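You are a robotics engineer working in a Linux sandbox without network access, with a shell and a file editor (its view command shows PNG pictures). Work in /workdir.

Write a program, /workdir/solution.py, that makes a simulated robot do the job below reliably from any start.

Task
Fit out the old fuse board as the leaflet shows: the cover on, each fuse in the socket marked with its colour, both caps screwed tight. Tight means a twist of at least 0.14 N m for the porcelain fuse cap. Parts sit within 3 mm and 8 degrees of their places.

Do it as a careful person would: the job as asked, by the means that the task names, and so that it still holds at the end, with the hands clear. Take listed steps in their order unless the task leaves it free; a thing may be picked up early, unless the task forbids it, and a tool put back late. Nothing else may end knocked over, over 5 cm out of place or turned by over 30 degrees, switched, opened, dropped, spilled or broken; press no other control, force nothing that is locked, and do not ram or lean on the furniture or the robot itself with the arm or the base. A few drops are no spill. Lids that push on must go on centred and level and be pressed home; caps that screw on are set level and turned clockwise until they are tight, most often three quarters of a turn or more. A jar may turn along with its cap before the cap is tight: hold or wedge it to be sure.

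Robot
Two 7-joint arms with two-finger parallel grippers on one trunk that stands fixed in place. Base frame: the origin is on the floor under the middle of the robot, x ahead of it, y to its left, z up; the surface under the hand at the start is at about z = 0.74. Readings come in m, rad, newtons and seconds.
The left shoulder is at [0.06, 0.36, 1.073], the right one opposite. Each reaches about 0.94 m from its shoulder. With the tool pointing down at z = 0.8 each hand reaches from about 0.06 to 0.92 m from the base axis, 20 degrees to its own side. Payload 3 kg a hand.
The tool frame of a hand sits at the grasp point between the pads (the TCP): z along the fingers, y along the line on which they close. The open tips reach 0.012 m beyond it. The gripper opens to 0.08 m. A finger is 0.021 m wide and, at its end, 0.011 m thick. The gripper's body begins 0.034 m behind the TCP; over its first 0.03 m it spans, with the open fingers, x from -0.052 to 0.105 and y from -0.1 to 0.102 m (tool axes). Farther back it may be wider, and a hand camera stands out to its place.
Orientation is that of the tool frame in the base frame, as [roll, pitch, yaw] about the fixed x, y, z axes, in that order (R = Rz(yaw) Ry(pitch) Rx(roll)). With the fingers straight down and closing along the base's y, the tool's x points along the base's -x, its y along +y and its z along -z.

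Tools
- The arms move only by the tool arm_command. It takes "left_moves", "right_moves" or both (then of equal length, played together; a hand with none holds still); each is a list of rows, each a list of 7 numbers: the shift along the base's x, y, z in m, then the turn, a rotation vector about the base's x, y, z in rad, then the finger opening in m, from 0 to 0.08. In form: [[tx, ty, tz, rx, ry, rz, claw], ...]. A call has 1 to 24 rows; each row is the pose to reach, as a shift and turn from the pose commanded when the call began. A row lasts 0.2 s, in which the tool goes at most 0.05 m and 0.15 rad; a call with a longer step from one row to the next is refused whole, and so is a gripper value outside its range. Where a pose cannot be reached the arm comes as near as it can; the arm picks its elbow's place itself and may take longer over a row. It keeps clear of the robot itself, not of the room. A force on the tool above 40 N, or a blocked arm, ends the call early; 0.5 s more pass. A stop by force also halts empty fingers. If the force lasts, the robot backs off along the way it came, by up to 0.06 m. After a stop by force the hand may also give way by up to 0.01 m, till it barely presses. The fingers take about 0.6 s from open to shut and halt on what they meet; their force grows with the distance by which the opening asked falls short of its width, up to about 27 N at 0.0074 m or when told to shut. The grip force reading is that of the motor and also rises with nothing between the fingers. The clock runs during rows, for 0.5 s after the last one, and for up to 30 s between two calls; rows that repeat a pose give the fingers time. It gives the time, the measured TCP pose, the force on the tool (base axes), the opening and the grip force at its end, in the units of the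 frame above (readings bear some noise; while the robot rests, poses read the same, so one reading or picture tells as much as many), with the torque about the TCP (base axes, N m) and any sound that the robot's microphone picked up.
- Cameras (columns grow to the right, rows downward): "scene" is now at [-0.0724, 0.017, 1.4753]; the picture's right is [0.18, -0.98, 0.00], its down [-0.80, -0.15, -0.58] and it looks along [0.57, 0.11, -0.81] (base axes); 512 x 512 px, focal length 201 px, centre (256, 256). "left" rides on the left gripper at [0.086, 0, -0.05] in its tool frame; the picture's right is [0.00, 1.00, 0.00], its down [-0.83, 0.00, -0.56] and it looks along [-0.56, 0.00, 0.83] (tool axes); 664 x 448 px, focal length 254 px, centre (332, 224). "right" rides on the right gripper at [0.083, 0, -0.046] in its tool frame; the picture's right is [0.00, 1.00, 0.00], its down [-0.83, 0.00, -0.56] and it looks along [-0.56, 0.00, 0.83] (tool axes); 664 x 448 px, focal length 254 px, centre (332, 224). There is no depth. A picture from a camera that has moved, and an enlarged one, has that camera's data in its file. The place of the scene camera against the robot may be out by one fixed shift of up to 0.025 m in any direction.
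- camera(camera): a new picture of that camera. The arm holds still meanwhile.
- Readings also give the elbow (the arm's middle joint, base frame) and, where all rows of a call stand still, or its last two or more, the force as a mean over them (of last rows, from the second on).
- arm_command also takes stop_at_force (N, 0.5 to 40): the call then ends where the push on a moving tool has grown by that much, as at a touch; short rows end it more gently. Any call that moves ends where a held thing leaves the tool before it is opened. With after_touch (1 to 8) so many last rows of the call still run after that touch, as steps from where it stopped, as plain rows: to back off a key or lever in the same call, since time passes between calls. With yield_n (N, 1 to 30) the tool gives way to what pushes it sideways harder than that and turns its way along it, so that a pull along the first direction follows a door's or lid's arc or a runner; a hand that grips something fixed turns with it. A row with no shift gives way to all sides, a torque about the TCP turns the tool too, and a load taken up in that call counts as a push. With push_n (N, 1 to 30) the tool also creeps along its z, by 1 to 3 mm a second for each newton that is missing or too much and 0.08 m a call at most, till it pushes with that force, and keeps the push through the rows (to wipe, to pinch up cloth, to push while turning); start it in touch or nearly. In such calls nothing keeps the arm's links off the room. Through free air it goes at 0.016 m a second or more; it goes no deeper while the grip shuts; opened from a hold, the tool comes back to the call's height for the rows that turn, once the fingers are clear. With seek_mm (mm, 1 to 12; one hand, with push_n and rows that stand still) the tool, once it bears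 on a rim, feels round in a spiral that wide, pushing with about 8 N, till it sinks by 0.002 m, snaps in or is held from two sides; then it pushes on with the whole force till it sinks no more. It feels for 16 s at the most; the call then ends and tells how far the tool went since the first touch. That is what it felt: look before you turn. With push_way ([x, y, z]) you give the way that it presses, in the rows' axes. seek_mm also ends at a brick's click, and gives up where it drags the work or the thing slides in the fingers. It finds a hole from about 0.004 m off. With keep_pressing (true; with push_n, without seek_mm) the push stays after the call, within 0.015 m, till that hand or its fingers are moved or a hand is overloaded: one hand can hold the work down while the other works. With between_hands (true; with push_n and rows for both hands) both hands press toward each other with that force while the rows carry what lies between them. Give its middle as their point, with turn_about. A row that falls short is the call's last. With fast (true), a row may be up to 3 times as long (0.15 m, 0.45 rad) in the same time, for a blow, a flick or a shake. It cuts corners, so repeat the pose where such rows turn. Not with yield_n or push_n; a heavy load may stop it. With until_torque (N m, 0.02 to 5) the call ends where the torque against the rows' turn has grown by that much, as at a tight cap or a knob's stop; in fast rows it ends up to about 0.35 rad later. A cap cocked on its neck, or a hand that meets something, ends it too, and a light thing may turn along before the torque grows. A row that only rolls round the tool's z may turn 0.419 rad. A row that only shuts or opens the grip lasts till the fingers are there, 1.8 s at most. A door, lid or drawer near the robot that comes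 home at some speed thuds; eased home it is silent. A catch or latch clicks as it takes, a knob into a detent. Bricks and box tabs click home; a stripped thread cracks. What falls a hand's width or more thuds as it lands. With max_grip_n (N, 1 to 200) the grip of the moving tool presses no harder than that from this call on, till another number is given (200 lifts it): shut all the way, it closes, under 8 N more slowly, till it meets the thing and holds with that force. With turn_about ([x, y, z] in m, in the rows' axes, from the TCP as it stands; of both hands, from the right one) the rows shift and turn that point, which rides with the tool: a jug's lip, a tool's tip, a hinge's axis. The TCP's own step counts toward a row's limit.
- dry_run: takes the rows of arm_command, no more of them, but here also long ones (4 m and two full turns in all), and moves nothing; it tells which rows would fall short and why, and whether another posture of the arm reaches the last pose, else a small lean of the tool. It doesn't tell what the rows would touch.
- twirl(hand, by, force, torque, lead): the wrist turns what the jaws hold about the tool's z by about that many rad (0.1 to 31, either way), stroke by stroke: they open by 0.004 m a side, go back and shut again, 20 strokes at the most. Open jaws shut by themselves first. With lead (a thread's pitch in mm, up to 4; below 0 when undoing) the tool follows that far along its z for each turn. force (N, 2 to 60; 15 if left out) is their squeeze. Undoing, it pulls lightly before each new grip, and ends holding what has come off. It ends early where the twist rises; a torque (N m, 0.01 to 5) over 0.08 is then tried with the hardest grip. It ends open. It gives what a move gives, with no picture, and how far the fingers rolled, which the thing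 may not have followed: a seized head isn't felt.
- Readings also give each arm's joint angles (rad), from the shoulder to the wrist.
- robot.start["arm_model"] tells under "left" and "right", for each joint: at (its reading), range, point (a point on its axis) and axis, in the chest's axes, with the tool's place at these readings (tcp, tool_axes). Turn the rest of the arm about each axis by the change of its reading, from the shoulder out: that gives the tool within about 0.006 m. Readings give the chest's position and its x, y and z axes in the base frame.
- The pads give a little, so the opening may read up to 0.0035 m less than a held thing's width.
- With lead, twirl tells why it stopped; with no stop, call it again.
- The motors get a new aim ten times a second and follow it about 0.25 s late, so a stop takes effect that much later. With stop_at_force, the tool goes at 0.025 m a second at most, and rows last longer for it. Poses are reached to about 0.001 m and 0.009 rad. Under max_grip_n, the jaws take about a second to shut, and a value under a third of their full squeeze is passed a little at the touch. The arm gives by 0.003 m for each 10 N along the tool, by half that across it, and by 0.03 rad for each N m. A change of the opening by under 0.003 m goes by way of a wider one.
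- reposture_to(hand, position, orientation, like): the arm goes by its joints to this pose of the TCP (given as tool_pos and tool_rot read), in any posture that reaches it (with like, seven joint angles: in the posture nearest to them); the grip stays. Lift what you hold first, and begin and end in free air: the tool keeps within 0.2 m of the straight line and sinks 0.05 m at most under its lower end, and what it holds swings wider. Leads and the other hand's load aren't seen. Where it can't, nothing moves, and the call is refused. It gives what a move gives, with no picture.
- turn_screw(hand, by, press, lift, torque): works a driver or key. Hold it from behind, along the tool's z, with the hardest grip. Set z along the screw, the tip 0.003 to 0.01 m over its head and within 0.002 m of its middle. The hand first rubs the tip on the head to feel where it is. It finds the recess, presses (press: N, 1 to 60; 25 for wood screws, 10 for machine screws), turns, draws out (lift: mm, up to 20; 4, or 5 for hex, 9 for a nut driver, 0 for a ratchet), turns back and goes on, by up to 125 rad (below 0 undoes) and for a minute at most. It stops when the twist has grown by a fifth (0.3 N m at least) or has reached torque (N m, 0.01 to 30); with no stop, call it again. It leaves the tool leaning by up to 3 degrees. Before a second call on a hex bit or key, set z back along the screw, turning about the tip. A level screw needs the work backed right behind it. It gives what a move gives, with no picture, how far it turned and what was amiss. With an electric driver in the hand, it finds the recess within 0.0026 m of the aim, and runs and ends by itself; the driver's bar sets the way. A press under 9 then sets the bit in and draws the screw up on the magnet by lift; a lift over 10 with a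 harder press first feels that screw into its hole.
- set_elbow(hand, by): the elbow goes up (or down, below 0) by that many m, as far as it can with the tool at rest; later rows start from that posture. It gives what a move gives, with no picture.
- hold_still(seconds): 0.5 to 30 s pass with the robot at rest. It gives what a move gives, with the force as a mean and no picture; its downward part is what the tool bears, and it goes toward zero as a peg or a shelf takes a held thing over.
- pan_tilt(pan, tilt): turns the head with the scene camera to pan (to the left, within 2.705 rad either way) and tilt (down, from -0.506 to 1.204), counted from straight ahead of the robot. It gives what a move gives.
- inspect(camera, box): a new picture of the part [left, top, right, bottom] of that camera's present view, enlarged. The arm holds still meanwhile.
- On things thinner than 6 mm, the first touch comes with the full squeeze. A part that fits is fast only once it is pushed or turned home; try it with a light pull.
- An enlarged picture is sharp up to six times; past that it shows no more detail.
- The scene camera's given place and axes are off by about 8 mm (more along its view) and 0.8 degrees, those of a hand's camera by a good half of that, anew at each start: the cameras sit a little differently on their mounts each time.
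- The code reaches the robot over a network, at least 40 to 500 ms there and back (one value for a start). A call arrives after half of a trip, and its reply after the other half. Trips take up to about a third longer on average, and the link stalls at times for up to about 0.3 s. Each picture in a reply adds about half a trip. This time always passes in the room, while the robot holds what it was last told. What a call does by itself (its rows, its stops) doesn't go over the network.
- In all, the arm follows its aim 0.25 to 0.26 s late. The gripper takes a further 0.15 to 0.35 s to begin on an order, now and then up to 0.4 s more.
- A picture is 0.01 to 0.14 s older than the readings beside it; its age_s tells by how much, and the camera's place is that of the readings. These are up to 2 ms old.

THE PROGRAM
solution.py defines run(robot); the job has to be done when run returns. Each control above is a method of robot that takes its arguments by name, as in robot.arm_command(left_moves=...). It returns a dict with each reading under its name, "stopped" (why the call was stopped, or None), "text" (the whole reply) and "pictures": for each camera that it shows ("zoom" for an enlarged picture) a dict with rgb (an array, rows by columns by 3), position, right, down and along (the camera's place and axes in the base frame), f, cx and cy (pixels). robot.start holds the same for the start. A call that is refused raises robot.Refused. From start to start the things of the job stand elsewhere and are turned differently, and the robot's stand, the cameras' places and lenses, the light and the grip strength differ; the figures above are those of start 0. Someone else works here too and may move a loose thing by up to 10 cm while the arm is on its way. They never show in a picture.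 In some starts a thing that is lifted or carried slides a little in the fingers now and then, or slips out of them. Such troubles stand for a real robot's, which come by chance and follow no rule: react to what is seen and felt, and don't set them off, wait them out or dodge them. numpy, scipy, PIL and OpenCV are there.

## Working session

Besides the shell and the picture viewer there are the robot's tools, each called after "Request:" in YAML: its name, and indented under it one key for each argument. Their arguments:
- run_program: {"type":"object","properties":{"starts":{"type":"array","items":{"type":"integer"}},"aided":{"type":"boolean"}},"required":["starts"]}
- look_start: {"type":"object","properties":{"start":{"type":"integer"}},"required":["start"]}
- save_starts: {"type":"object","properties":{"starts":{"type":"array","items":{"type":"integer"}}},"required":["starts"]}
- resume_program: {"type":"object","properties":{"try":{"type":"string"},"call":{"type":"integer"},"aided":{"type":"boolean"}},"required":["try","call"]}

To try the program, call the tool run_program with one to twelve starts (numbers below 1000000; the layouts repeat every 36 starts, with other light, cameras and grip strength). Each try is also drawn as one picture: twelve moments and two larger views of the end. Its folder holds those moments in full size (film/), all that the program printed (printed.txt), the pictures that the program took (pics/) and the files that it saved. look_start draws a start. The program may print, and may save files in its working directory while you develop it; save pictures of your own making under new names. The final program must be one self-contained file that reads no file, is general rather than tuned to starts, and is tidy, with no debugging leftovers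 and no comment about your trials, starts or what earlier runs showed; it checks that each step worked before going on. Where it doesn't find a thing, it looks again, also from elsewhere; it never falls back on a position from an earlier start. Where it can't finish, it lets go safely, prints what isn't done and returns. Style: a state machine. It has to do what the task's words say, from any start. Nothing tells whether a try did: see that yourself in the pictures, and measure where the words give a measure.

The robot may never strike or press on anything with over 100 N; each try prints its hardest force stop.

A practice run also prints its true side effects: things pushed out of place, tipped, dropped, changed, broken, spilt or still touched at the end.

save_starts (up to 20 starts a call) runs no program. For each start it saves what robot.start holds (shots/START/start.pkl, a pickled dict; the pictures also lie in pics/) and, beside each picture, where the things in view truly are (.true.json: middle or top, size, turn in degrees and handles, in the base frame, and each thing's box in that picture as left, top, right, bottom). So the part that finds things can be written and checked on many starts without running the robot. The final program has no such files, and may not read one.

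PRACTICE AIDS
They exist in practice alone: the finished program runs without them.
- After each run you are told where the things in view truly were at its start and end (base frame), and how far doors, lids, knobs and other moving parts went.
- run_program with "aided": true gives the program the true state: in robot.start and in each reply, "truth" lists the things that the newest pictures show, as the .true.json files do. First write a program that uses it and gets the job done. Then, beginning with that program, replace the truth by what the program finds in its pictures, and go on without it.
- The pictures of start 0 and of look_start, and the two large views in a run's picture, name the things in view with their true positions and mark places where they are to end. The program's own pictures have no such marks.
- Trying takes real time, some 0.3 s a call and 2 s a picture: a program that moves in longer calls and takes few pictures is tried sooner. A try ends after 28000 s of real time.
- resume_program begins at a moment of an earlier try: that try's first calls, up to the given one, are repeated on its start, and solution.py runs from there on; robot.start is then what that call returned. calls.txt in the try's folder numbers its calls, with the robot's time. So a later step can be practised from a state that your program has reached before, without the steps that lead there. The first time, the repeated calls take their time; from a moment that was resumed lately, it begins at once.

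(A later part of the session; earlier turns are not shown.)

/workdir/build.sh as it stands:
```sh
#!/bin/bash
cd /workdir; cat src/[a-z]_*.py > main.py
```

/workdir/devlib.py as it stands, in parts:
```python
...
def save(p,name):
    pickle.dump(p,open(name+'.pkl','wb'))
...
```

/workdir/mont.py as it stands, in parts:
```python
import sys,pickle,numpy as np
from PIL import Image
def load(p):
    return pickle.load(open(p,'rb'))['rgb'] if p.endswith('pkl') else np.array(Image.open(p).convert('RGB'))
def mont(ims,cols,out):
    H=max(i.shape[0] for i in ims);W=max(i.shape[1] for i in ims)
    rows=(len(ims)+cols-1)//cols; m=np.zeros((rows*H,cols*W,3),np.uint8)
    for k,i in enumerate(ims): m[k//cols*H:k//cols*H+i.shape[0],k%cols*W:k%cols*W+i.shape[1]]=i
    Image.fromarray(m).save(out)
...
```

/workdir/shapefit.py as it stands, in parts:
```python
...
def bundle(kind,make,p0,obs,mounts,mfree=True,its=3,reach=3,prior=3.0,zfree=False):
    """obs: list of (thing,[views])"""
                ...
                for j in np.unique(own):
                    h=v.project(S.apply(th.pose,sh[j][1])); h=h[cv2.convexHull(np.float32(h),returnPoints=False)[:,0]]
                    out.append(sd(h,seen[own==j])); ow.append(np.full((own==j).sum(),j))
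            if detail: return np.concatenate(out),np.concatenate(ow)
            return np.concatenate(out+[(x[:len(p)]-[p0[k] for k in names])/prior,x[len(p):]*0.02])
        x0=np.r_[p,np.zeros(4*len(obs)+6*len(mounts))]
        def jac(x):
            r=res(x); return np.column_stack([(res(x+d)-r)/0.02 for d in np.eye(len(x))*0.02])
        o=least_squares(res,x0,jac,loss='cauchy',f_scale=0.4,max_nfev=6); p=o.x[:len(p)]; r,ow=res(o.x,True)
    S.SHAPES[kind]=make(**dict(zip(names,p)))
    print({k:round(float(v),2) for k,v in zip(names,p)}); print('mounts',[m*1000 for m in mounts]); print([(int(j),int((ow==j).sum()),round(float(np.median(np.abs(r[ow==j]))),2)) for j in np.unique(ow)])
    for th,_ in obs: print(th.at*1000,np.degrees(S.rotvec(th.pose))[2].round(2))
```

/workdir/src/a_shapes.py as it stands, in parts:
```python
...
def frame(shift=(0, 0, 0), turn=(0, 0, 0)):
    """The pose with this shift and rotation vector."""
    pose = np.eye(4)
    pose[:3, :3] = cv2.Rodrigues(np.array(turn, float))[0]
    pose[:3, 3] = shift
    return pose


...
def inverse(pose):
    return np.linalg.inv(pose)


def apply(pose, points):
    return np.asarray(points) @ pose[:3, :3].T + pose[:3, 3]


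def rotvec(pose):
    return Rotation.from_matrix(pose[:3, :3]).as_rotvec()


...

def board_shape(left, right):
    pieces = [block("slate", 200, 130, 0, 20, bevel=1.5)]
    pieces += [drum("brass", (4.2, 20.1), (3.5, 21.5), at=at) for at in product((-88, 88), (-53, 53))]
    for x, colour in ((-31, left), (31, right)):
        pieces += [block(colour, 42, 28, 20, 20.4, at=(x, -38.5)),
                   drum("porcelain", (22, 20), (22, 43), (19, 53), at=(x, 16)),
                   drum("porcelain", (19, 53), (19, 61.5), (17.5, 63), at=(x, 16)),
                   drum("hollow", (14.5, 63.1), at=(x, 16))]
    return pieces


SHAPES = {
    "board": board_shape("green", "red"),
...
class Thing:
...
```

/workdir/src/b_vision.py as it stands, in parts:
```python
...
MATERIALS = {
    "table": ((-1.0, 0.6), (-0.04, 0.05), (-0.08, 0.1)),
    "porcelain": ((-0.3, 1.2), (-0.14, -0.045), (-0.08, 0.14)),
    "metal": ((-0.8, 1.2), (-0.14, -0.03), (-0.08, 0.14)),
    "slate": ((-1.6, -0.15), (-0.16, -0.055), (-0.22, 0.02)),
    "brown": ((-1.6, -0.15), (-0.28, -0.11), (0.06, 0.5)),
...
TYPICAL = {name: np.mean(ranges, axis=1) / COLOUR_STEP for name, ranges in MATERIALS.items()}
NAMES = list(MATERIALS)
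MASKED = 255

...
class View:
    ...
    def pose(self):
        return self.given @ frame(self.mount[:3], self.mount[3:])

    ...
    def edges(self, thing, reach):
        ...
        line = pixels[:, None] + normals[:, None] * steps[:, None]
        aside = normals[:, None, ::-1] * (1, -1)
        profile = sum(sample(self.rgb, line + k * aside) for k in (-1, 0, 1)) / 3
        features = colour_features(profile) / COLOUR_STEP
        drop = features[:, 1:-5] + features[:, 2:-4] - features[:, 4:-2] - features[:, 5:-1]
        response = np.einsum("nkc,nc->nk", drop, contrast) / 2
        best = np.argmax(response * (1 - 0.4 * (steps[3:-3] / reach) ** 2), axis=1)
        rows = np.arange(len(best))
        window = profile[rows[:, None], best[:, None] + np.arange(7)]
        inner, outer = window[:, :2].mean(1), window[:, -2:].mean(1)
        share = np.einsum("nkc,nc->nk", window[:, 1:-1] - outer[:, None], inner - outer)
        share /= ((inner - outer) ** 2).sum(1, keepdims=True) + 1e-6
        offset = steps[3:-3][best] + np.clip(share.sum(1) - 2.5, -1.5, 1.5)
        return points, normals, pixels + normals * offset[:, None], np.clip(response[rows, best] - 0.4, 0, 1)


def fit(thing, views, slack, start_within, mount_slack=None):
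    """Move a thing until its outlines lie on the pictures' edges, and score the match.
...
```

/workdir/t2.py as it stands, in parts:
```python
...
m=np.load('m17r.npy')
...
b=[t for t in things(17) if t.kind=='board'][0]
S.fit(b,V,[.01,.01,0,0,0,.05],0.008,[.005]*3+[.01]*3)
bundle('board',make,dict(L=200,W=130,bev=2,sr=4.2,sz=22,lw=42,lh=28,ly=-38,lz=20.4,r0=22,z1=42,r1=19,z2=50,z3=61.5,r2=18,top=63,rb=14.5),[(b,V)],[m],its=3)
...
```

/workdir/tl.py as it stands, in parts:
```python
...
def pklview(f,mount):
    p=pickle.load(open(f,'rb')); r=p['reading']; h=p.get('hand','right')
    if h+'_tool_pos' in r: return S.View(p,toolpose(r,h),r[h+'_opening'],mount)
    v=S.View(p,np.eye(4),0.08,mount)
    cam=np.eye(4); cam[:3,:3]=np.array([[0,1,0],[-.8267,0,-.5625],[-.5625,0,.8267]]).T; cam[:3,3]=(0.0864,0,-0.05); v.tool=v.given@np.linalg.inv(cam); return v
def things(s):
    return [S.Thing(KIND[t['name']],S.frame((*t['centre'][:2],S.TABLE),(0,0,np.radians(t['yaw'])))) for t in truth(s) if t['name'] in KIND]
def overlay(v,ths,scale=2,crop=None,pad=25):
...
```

View /tmp/m.png

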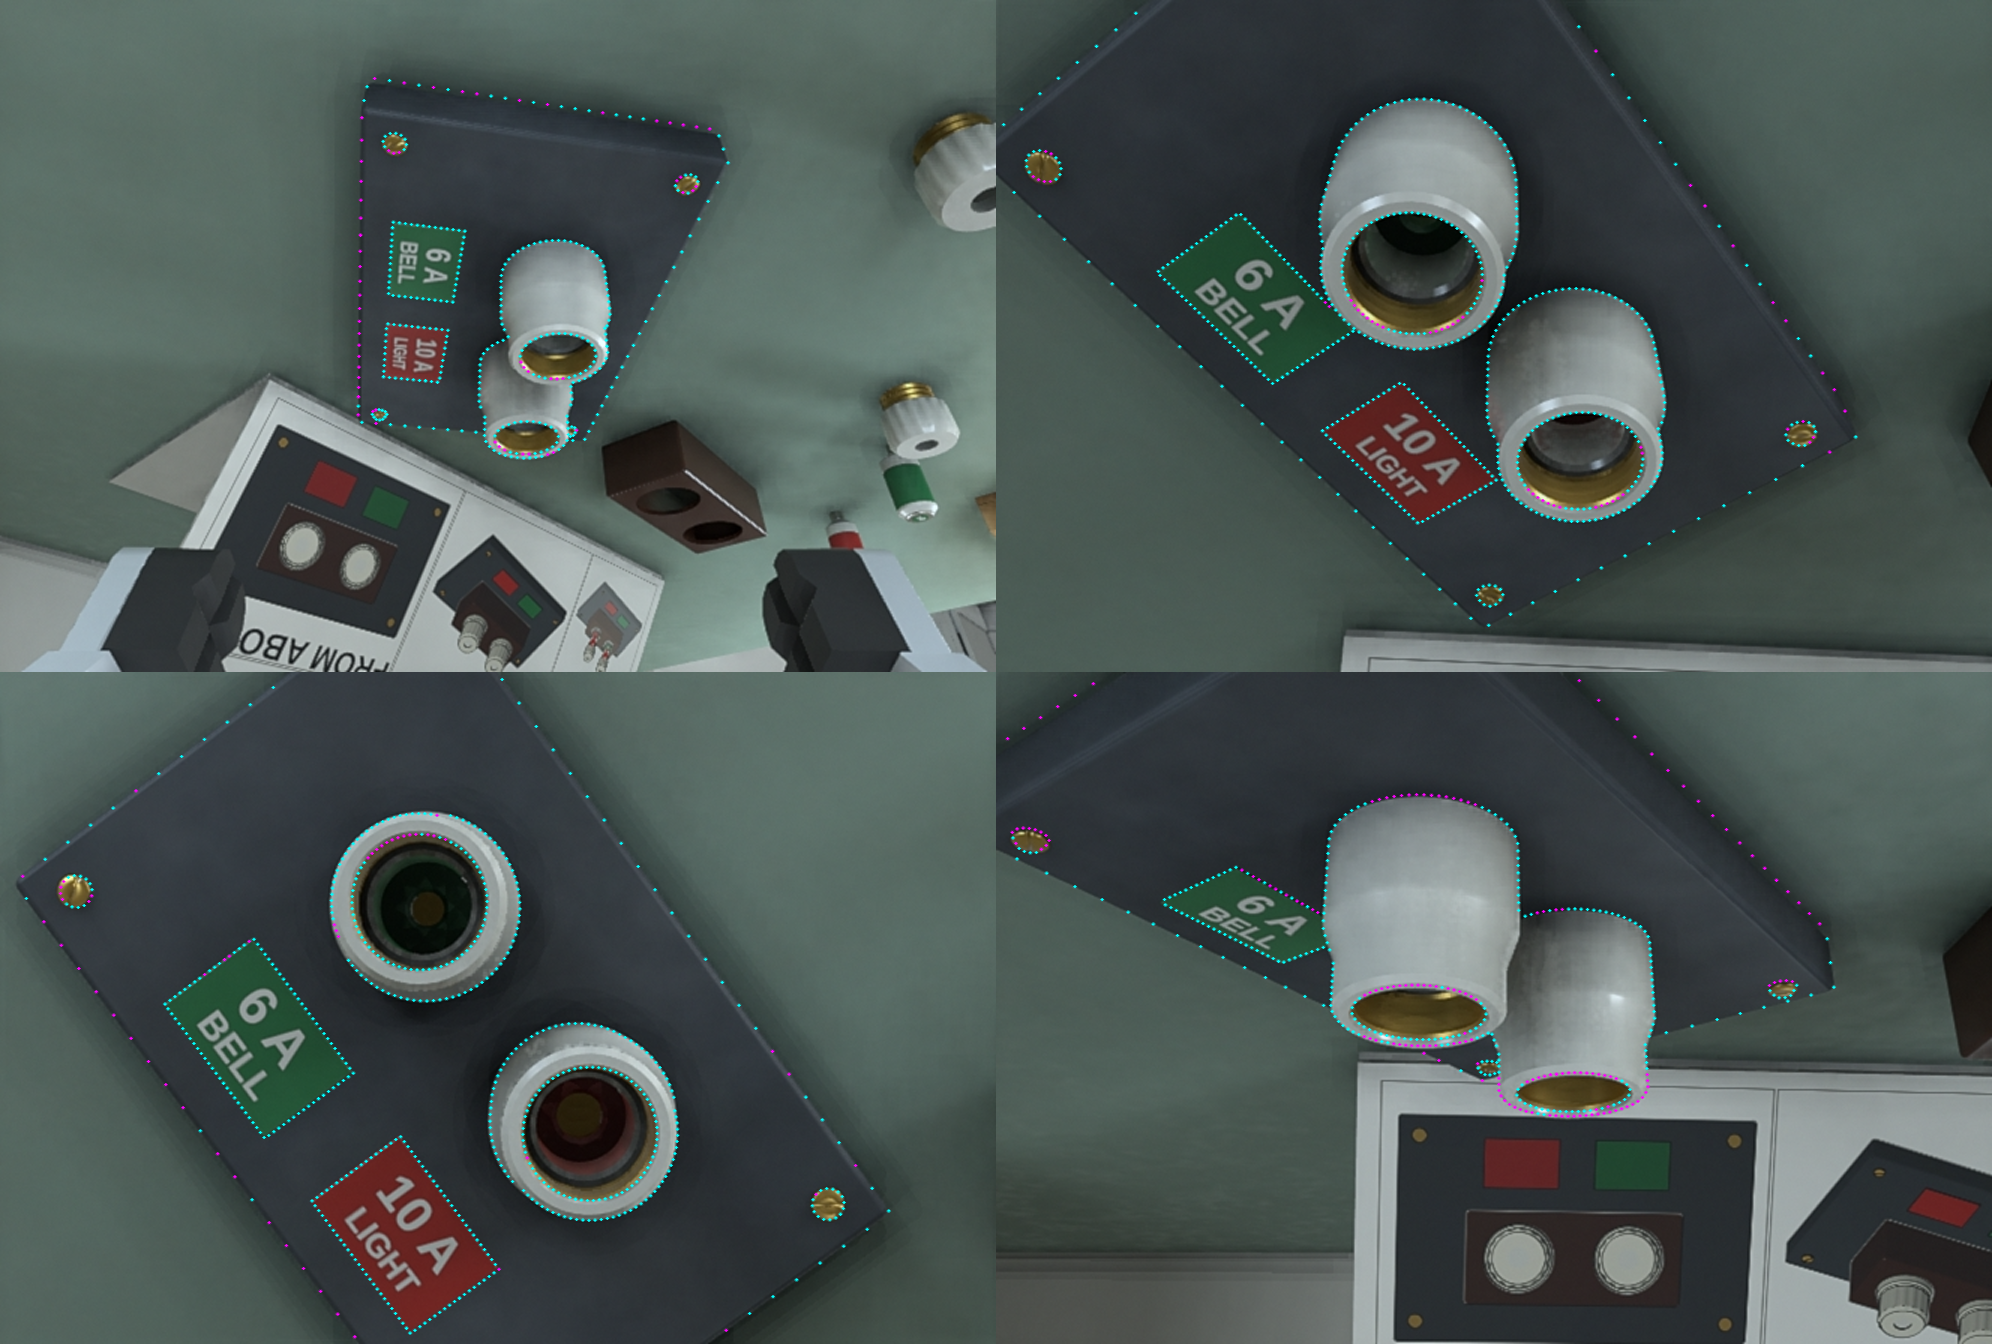

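```bash
cd /workdir && python3 - <<'E'
import re
s=open('src/b_vision.py').read()
s=s.replace('''        window = profile[rows[:, None], best[:, None] + np.arange(7)]
''','''        window = profile[rows[:, None], best[:, None] + np.arange(7)] @ OPPONENT.T
''').replace('''NAMES = list(MATERIALS)
''','''OPPONENT = np.array([[0.33, 0.33, 0.33], [-2.0, 4.0, -2.0], [1.0, 0.0, -1.0]])
''')
open('src/b_vision.py','w').write(s)
s=open('t2.py').read()
s=s[:s.index("S.fit(b,V")]+'''
import sys
for k in (0.3,1,2):
    S.OPPONENT=np.array([[0.33, 0.33, 0.33], [-2.0*k, 4.0*k, -2.0*k], [1.0*k, 0.0, -1.0*k]])
    m[:]=np.load('m17r.npy'); b.pose=S.frame((.5411,-.1781,.74),(0,0,np.radians(36.15)))
    bundle('board',make,dict(L=200,W=130,bev=2,sr=4.2,sz=22,lw=42,lh=28,ly=-38,lz=20.4,r0=22,z1=42,r1=19,z2=50,z3=61,r2=18,top=62,rb=14.5),[(b,V)],[m],its=2,zfree=True)
'''
open('t2.py','w').write(s)
s=open('shapefit.py').read().replace("max_nfev=6","max_nfev=15"); open('shapefit.py','w').write(s)
E
./build.sh; time python3 t2.py
```

```text
{'L': 199.08, 'W': 129.66, 'bev': 1.77, 'sr': 4.07, 'sz': 21.83, 'lw': 42.08, 'lh': 28.01, 'ly': -38.04, 'lz': 20.17, 'r0': 21.94, 'z1': 40.46, 'r1': 19.08, 'z2': 49.51, 'z3': 60.22, 'r2': 18.51, 'top': 61.08, 'rb': 14.55}
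mounts [array([ 0.03,  1.07, -2.82,  3.01, -5.68,  0.66])]
[(0, 959, 0.56), (1, 172, 0.4), (2, 123, 0.41), (3, 141, 0.44), (4, 158, 0.4), (5, 710, 0.2), (6, 575, 0.25), (7, 395, 0.31), (8, 596, 0.52), (9, 615, 0.16), (10, 513, 0.26), (11, 408, 0.3), (12, 551, 0.46)]
[ 541.1  -178.1   740.81] 36.18
{'L': 199.51, 'W': 129.67, 'bev': 1.99, 'sr': 4.06, 'sz': 21.7, 'lw': 42.06, 'lh': 28.02, 'ly': -38.06, 'lz': 20.1, 'r0': 21.96, 'z1': 40.44, 'r1': 19.09, 'z2': 49.44, 'z3': 60.19, 'r2': 18.55, 'top': 61.01, 'rb': 14.56}
mounts [array([ 0.  ,  0.94, -2.87,  2.51, -5.54,  0.67])]
[(0, 964, 0.27), (1, 172, 0.24), (2, 123, 0.23), (3, 141, 0.26), (4, 159, 0.26), (5, 708, 0.18), (6, 574, 0.27), (7, 394, 0.3), (8, 596, 0.49), (9, 615, 0.16), (10, 511, 0.27), (11, 407, 0.31), (12, 550, 0.44)]
[ 541.11 -178.1   740.87] 36.19
{'L': 199.57, 'W': 129.61, 'bev': 1.96, 'sr': 4.05, 'sz': 21.77, 'lw': 42.06, 'lh': 28.02, 'ly': -38.06, 'lz': 20.11, 'r0': 21.97, 'z1': 40.47, 'r1': 19.11, 'z2': 49.43, 'z3': 60.18, 'r2': 18.64, 'top': 60.9, 'rb': 14.57}
mounts [array([ 0.04,  0.82, -2.87,  2.06, -5.68,  0.69])]
[(0, 963, 0.23), (1, 172, 0.22), (2, 123, 0.22), (3, 141, 0.23), (4, 159, 0.22), (5, 707, 0.18), (6, 583, 0.27), (7, 394, 0.31), (8, 596, 0.45), (9, 615, 0.16), (10, 514, 0.25), (11, 406, 0.28), (12, 551, 0.4)]
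[ 541.12 -178.1   740.85] 36.18
real	2m1.104s
user	2m8.858s
sys	0m0.316s
```

```bash
cd /workdir && python3 - <<'E'
s=open('src/b_vision.py').read()
s=s.replace("[-2.0, 4.0, -2.0], [1.0, 0.0, -1.0]","[-3.0, 6.0, -3.0], [1.5, 0.0, -1.5]")
open('src/b_vision.py','w').write(s)
s=open('src/a_shapes.py').read()
a=s.index('def board_shape'); b=s.index('SHAPES = {')
s=s[:a]+'''def board_shape(left, right):
    pieces = [block("slate", 200, 130, 0, 20, bevel=2.4)]
    pieces += [drum("brass", (4.1, 20.1), (2.5, 22), at=at) for at in product((-88, 88), (-53, 53))]
    for x, colour in ((-31, left), (31, right)):
        pieces += [block(colour, 42, 28, 20.1, 20.2, at=(x, -38)),
                   drum("porcelain", (22, 20), (22, 40.5), (19, 49.5), at=(x, 16)),
                   drum("porcelain", (19, 49.5), (19, 60.5), (18, 61.5), at=(x, 16)),
                   drum("hollow", (14.5, 61.3), at=(x, 16))]
    return pieces


'''+s[b:]
open('src/a_shapes.py','w').write(s)
E
./build.sh; cat > t3.py <<'E'
from shapefit import *
import glob
drum,block=S.drum,S.block
m=np.zeros(6)
V=[pklview(f'runs/006_start17/b{i}z.pkl',m) for i in range(10)]
T=things(17); b=[t for t in T if t.kind=='board'][0]
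S.fit(b,V,[.01,.01,0,0,0,.05],0.008,[.005]*3+[.01]*3); print(m*1000,b.at*1000,b.score); np.save('m17r.npy',m)
for idx in ([0,2,7],[1,6,3],[0,2,7,5],[4,9,3],[1,6,5,8]):
    mm=np.zeros(6); bb=S.Thing('board',b.pose@S.frame((.002,.002,0)))
    S.fit(bb,[pklview(f'runs/006_start17/b{i}z.pkl',mm) for i in idx],[.01,.01,0,0,0,.05],0.008,[.004]*3+[.006]*3)
    tcp=np.array([0,0,.03]); v=pklview('runs/006_start17/b0z.pkl',m); v2=pklview('runs/006_start17/b0z.pkl',mm)
    e=S.apply(S.inverse(v.tool)@v2.pose@S.inverse(v.pose)@v.tool,tcp)-tcp
    print(idx,mm*1000,(bb.at-b.at)*1000,'tcp err',e*1000)
fs=sorted(glob.glob('runs/008_start17/*.pkl')+glob.glob('runs/010_start17/*.pkl')+glob.glob('runs/006_start17/*.pkl'))
for th in T:
    if th.kind in('board','stand'): continue
    out=[]
    for f in fs:
        v=pklview(f,m)
        if v.focal<300 and 'b' in f.split('/')[-1]: continue
        t=S.fit(S.Thing(th.kind,th.pose.copy()),[v],[.005,.005,0,0,0,.05*(th.kind=='cover')],0.003)
        if t.score>0.45 and np.linalg.norm(v.pose[:3,3]-t.at)/v.focal<0.0007: out.append('%s %.2f %.1f,%.1f'%(f[6:8]+f.split('/')[-1][:-4],t.score,*((t.at-th.at)[:2]*1000)))
    print(th.kind,th.at,' | '.join(out))
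E
time python3 t3.py
```

```text
[ 0.33  0.91 -2.31  3.86 -6.77  2.65] [ 541.12 -178.11  740.  ] 0.9534419690884841
[0, 2, 7] [-0.58  1.1  -2.36  4.81 -3.28 -1.9 ] [-0.08  0.06  0.  ] tcp err [-0.06 -0.38 -0.07]
[1, 6, 3] [-0.77  0.9  -2.2   3.92 -2.74 -2.26] [ 0.13 -0.21  0.  ] tcp err [-0.05 -0.51  0.1 ]
[0, 2, 7, 5] [-0.84  0.64 -2.27  2.88 -2.23 -3.23] [-0.12  0.06  0.  ] tcp err [ 0.12 -0.49  0.1 ]
[4, 9, 3] [ 0.45  0.98 -2.25  4.25 -7.79  1.66] [ 0.16 -0.2   0.  ] tcp err [-0.06  0.03  0.04]
[1, 6, 5, 8] [-0.24  0.27 -2.13  1.25 -4.34 -0.43] [0.06 0.04 0.  ] tcp err [ 0.21 -0.2   0.28]
cover [0.58 0.04 0.74] 06b6z 0.98 0.2,0.2 | 06b9z 0.79 0.6,0.5
red fuse [0.54 0.18 0.74] 08c0z 0.55 1.0,-1.4 | 08g0z 0.47 -0.7,-1.5 | 08r0 0.83 -0.4,-0.1 | 08r0z 0.50 -0.3,-0.2 | 08r1 0.50 -0.3,-0.8
green fuse [0.47 0.1  0.74] 08c0z 0.65 0.7,-1.7 | 08g0 0.80 -0.4,-0.6 | 08g0z 0.54 -0.3,-0.8
cap [0.44 0.05 0.74] 08g0 0.84 -0.7,0.2 | 08g1 0.77 -0.7,0.5 | 08r4z 0.57 1.0,-1.0 | 10k0z 0.51 -0.1,0.6 | 10k1 0.91 -0.3,0.3 | 10k2 0.67 -0.8,0.4
cap [ 0.36 -0.12  0.74] 06b1z 0.82 0.1,0.2 | 06b7z 0.81 0.1,0.3 | 08g4z 0.50 0.6,-1.4 | 08r3z 0.65 0.7,0.2 | 10k4z 0.63 -1.2,0.0 | 10k5z 0.64 -1.3,0.1
real	0m7.930s
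user	0m7.439s
sys	0m0.531s
```

```bash
cd /workdir && cat > t4.py <<'E'
from shapefit import *
import sys
drum,block=S.drum,S.block
m=np.load('m17r.npy'); T=things(17)
def fuse(r,zb0,zb1,z0,r0,zc,rc,rm,rd,colour='red',top=50):
    return [drum("metal", (3.5, 0), (3.5, 6)),
            drum("porcelain", (r0, 6), (r, z0), (r, zb0)),
            drum(colour, (r+.05, zb0), (r+.05, zb1)),
            drum("porcelain", (r, zb1), (r, zc), (rc, 48.5)),
            drum("metal", (rm, 48.5), (rm, top)),
            drum(colour, (rd, top+.1))]
def cap(rb,zb,r0,r1,z1,r2,rh,top=33):
    return [drum("brass", (rb, 0), (rb, zb)), drum("porcelain", (r0, zb), (r1, z1), (r2, top)), drum("hollow", (rh, top+.1))]
P=lambda n:pklview('runs/0%s_start17/%s.pkl'%(n[:2],n[2:]),m)
R=[t for t in T if t.kind=='red fuse'][0]; VR=[P(n) for n in('08c0z','08g0z','08r0z','08r0')]
bundle('red fuse',fuse,dict(r=11,zb0=19.5,zb1=44.3,z0=12.5,r0=6,zc=45.5,rc=7.5,rm=7,rd=4.6),[(R,VR)],[m],mfree=False,reach=5,prior=1)
C=[t for t in T if t.kind=='cap']; C.sort(key=lambda t:-t.at[1]); VC=[P(n) for n in('08g0','08g1','10k0z','10k1','10k1z','10k2','10k2z')]; VD=[P(n) for n in ('06b1z','06b7z','08r3z','10k4z','10k5z')]
bundle('cap',cap,dict(rb=13.3,zb=10.5,r0=16.6,r1=16.6,z1=30,r2=14.7,rh=5.7),[(C[0],VC),(C[1],VD)],[m],mfree=False,reach=5,prior=1)
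ims=[overlay(v,[R],2,True) for v in VR[:3]]+[overlay(VC[i],[C[0]],2,True) for i in(2,4,6)]
mont(ims,3,'/tmp/m.png')
E
time python3 t4.py
```

```text
{'r': 10.54, 'zb0': 19.73, 'zb1': 44.13, 'z0': 12.59, 'r0': 4.47, 'zc': 45.57, 'rc': 6.87, 'rm': 73.93, 'rd': 4.51}
mounts [array([ 0.33,  0.91, -2.31,  3.86, -6.77,  2.65])]
[(0, 7, 4.47), (1, 74, 0.48), (2, 144, 0.46), (3, 102, 0.28), (5, 49, 0.1)]
[534.27 177.54 740.  ] 43.58
{'rb': 12.99, 'zb': 12.32, 'r0': 16.94, 'r1': 17.09, 'z1': 28.89, 'r2': 14.57, 'rh': 5.87}
mounts [array([ 0.33,  0.91, -2.31,  3.86, -6.77,  2.65])]
[(0, 152, 0.47), (1, 623, 0.6), (2, 183, 0.94)]
[438.5   49.38 740.  ] 127.45
[ 363.69 -117.    740.  ] 156.74
real	0m18.596s
user	0m22.331s
sys	0m0.447s
```

View /tmp/m.png

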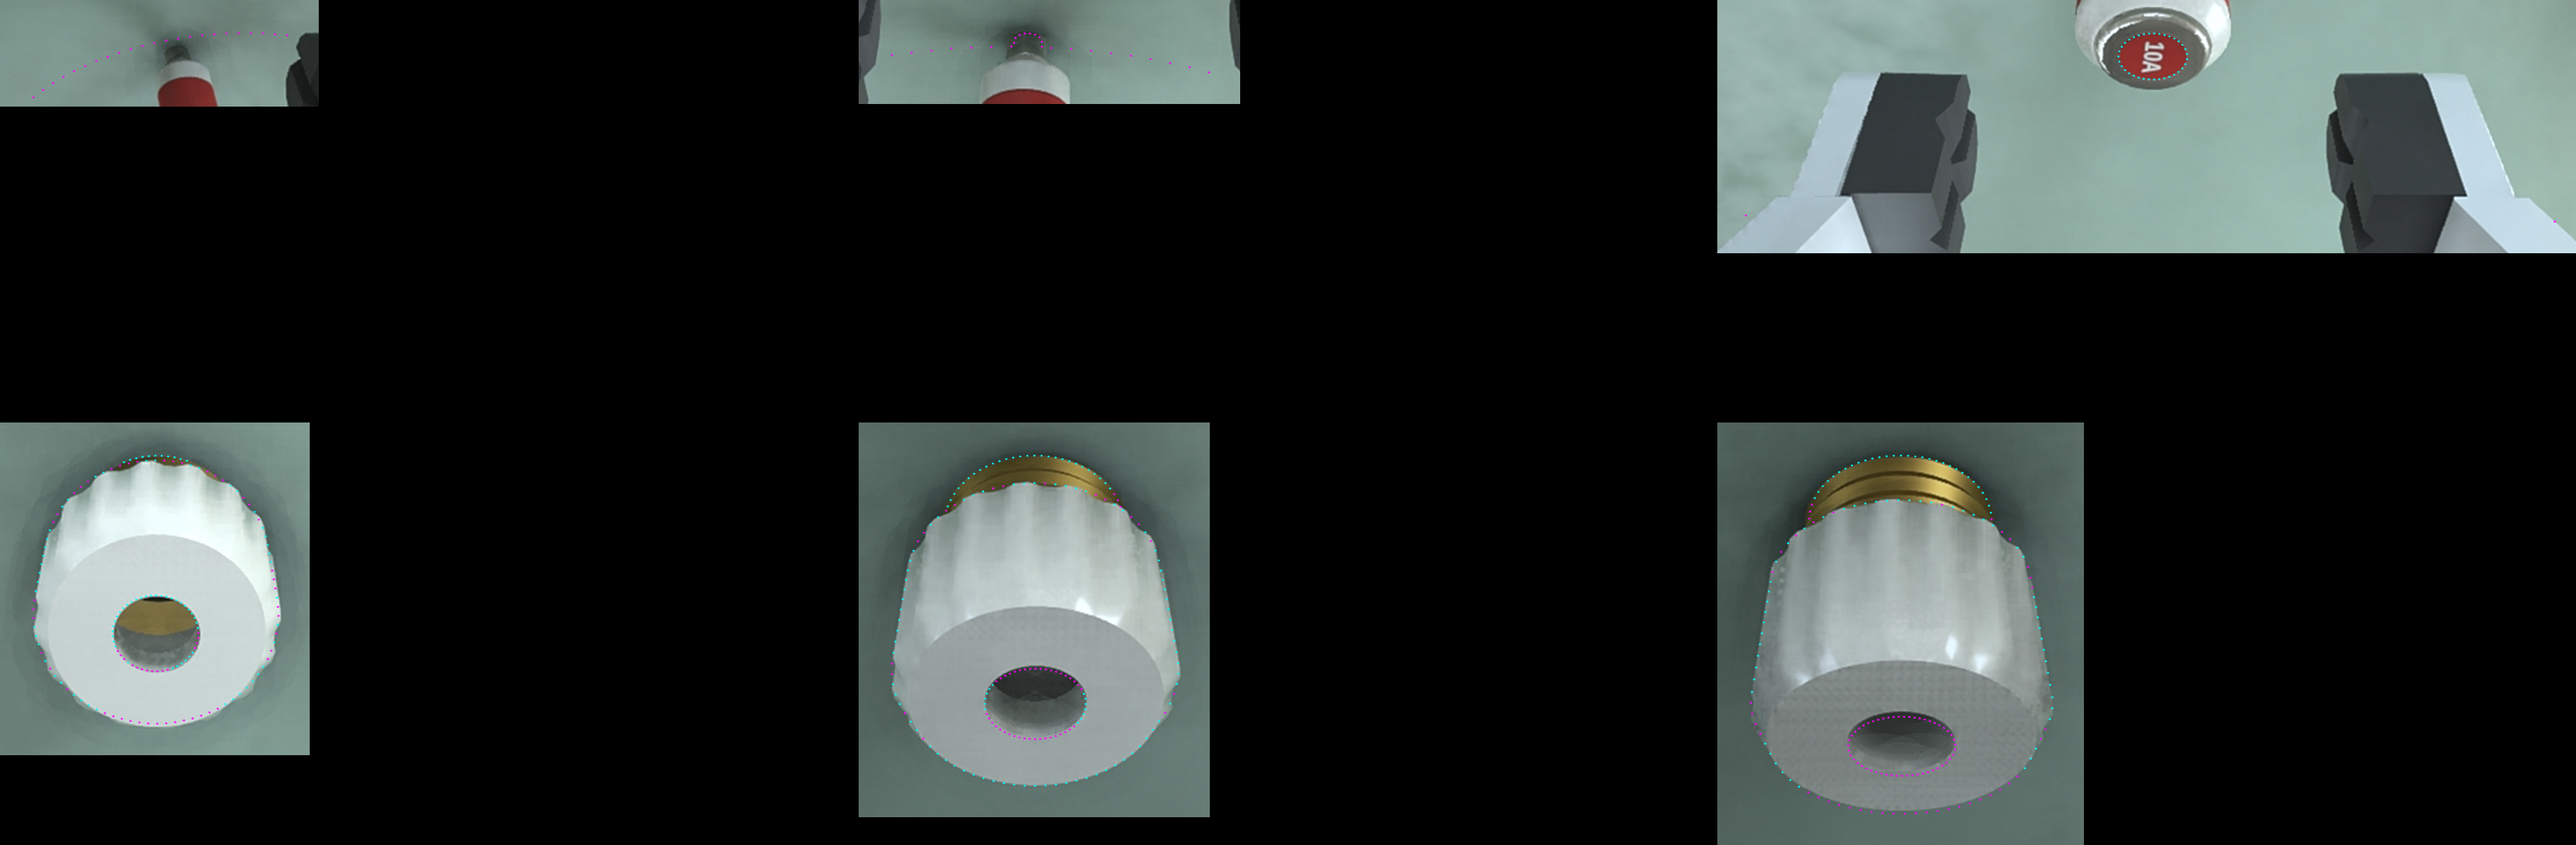

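```bash
cd /workdir && cat > t5.py <<'E'
from shapefit import *
drum,block=S.drum,S.block
m=np.load('m17r.npy'); T=things(17)
P=lambda n:pklview('runs/0%s_start17/%s.pkl'%(n[:2],n[2:]),m)
full=S.SHAPES['board']; S.SHAPES['board']=[p for p in full if p[0] not in('porcelain','hollow')]
b=S.Thing('board',S.frame((.5411,-.1781,.74),(0,0,np.radians(36.18))))
for n in ['05b_a','05b_az','05b_b','05b_bz','05b_c','05b_cz','06b0','06b0z','06b5','06b5z','08c3','08c4','08c6','08c7','08c7z','08g3','08g4','08g5','08r3','08r4','08r5','10k4','10k5']:
    v=P(n); t=S.Thing('board',b.pose.copy()); S.fit(t,[v],[.01,.01,.01,0,0,.05],0.003); t2=S.Thing('board',b.pose.copy()); S.fit(t2,[v],[.01,.01,.01,.05,.05,.05],0.003)
    print(n,(t.at-b.at)*1000,round(t.score,2),'cam',v.pose[:3,3],'6dof',(t2.at-b.at)*1000,S.rotvec(t2.pose@S.inverse(b.pose))*1000,round(t2.score,2))
E
time python3 t5.py
```

```text
05b_a [0.18 0.08 0.09] 0.97 cam [ 0.39 -0.16  1.01] 6dof [ 0.26  0.06 -0.07] [ 1.99 -2.73 -2.06] 0.97
05b_az [0.   0.12 0.03] 0.96 cam [ 0.39 -0.16  1.01] 6dof [ 0.04  0.1  -0.01] [ 3.4  -0.59 -0.36] 0.96
05b_b [-0.51 -0.3   0.64] 0.99 cam [ 0.52 -0.17  1.05] 6dof [-0.51 -0.31  0.63] [-0.37 -1.03 -1.66] 0.99
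05b_bz [-0.39 -0.28  0.02] 0.96 cam [ 0.52 -0.17  1.05] 6dof [-0.42 -0.27  0.03] [ 0.41  3.15 -1.56] 0.96
05b_c [ 1.72 -0.08 -0.38] 0.78 cam [ 0.28 -0.17  0.9 ] 6dof [ 2.07 -0.11 -0.57] [-0.78 -2.37 -2.71] 0.78
05b_cz [ 0.9  -0.24 -0.05] 0.55 cam [ 0.28 -0.17  0.9 ] 6dof [ 1.48 -0.47 -0.32] [3.93 0.32 1.21] 0.57
06b0 [ 0.11 -0.05 -0.08] 0.97 cam [ 0.4  -0.18  0.98] 6dof [ 0.14 -0.05 -0.12] [ 1.99 -0.44 -2.19] 0.97
06b0z [ 0.13 -0.09 -0.17] 0.95 cam [ 0.4  -0.18  0.98] 6dof [ 0.18 -0.1  -0.24] [ 0.85 -1.13 -2.13] 0.95
06b5 [-0.51 -0.29  0.59] 0.99 cam [ 0.45 -0.18  1.06] 6dof [-0.47 -0.33  0.45] [-3.1  -3.47 -2.6 ] 0.99
06b5z [-0.43 -0.28  0.23] 0.94 cam [ 0.45 -0.18  1.06] 6dof [-0.46 -0.26  0.31] [ 0.45  2.28 -2.08] 0.94
08c3 [0. 0. 0.] 0.0 cam [ 0.57 -0.05  0.92] 6dof [0. 0. 0.] [0. 0. 0.] 0.0
08c4 [ 0.17 -0.35  0.27] 0.55 cam [ 0.46 -0.22  0.91] 6dof [ 0.17 -0.35  0.29] [-3.83 -2.69 -3.09] 0.55
08c6 [-0.3   0.14  0.62] 0.73 cam [ 0.46 -0.22  0.84] 6dof [-0.31  0.05  0.25] [-5.51  2.02 -2.83] 0.75
08c7 [-0.39 -0.15 -0.02] 0.99 cam [ 0.46 -0.22  0.93] 6dof [-0.39 -0.16 -0.03] [-1.57 -0.37 -1.77] 0.99
08c7z [-0.14 -0.14 -0.16] 0.99 cam [ 0.46 -0.22  0.93] 6dof [-0.1  -0.13 -0.22] [ 2.05 -0.44 -0.41] 0.99
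08g3 [-0.45 -0.24  0.26] 0.9 cam [ 0.56 -0.25  0.9 ] 6dof [-0.47 -0.24  0.2 ] [ 2.07 -3.07 -2.07] 0.91
08g4 [-0.7  -0.27  0.21] 0.88 cam [ 0.56 -0.26  0.87] 6dof [-0.72 -0.27  0.18] [ 1.91 -2.89 -1.96] 0.88
08g5 [-0.5  -0.27  0.32] 0.92 cam [ 0.56 -0.26  0.93] 6dof [-0.52 -0.26  0.26] [ 2.34 -2.5  -2.06] 0.92
08r3 [-0.7  -0.5   0.57] 0.89 cam [ 0.61 -0.22  0.9 ] 6dof [-0.69 -0.5   0.55] [-0.83  0.29 -1.4 ] 0.89
08r4 [-0.44 -0.13  0.11] 0.87 cam [ 0.61 -0.22  0.87] 6dof [-0.43 -0.15  0.08] [-0.7  -0.7  -1.85] 0.87
08r5 [-0.62 -0.09  0.37] 0.93 cam [ 0.61 -0.22  0.93] 6dof [-0.6  -0.1   0.36] [-1.04 -0.74 -1.2 ] 0.93
10k4 [-0.19  0.01  0.31] 0.92 cam [ 0.56 -0.25  0.91] 6dof [-0.21  0.03  0.24] [ 2.68 -3.21 -2.79] 0.92
10k5 [-0.72 -0.06  0.23] 0.88 cam [ 0.56 -0.25  0.88] 6dof [-0.74 -0.07  0.2 ] [ 1.19 -2.37 -5.28] 0.89
real	0m2.858s
user	0m2.859s
sys	0m0.208s
```

```bash
cd /workdir && python3 - <<'E'
s=open('t4.py').read()
s=s.replace("r0,zc,rc,rm,rd,colour='red',top=50)","zc,rd,top,r0=4.5,rc=7.5,rm=7,colour='red')").replace("z0=12.5,r0=6,zc=45.5,rc=7.5,rm=7,rd=4.6","z0=12.5,zc=45.5,rd=4.6,top=50").replace("rh,top=33)","rh,top)").replace("rh=5.7)","rh=5.7,top=33)")
s=s.replace("bundle('red fuse',fuse,","G=[t for t in T if t.kind=='green fuse'][0]; VG=[P(n) for n in('08c0z','08g0z','08g0','08g1z')]\nbundle('green fuse',lambda **k:fuse(colour='green',**k),dict(r=11,zb0=19.5,zb1=44.3,z0=12.5,zc=45.5,rd=4.6,top=50),[(G,VG)],[m],mfree=False,reach=5,prior=1)\nbundle('red fuse',fuse,")
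s=s.replace("[overlay(VC[i],[C[0]],2,True) for i in(2,4,6)]","[overlay(VG[i],[G],2,True) for i in(0,1,3)]")
open('t4.py','w').write(s)
E
time python3 t4.py
```

```text
{'r': 10.63, 'zb0': 18.78, 'zb1': 43.37, 'z0': 11.62, 'zc': 44.89, 'rd': 4.55, 'top': 49.24}
mounts [array([ 0.33,  0.91, -2.31,  3.86, -6.77,  2.65])]
[(0, 7, 2.45), (1, 63, 0.19), (2, 176, 0.22), (3, 165, 0.34), (4, 30, 0.65), (5, 94, 0.13)]
[465.74 101.72 740.  ] -78.88
{'r': 10.75, 'zb0': 17.82, 'zb1': 42.65, 'z0': 10.55, 'zc': 44.19, 'rd': 4.59, 'top': 48.61}
mounts [array([ 0.33,  0.91, -2.31,  3.86, -6.77,  2.65])]
[(0, 4, 5.33), (1, 78, 0.12), (2, 148, 0.18), (3, 83, 0.15), (4, 10, 3.98), (5, 49, 0.1)]
[535.27 178.8  740.  ] 44.76
{'rb': 13.26, 'zb': 12.25, 'r0': 17.14, 'r1': 17.21, 'z1': 27.68, 'r2': 15.14, 'rh': 5.86, 'top': 32.22}
mounts [array([ 0.33,  0.91, -2.31,  3.86, -6.77,  2.65])]
[(0, 153, 0.34), (1, 625, 0.53), (2, 185, 0.41)]
[438.84  49.32 740.  ] 119.45
[ 363.3  -117.04  740.  ] 141.0
real	0m18.045s
user	0m21.029s
sys	0m0.379s
```

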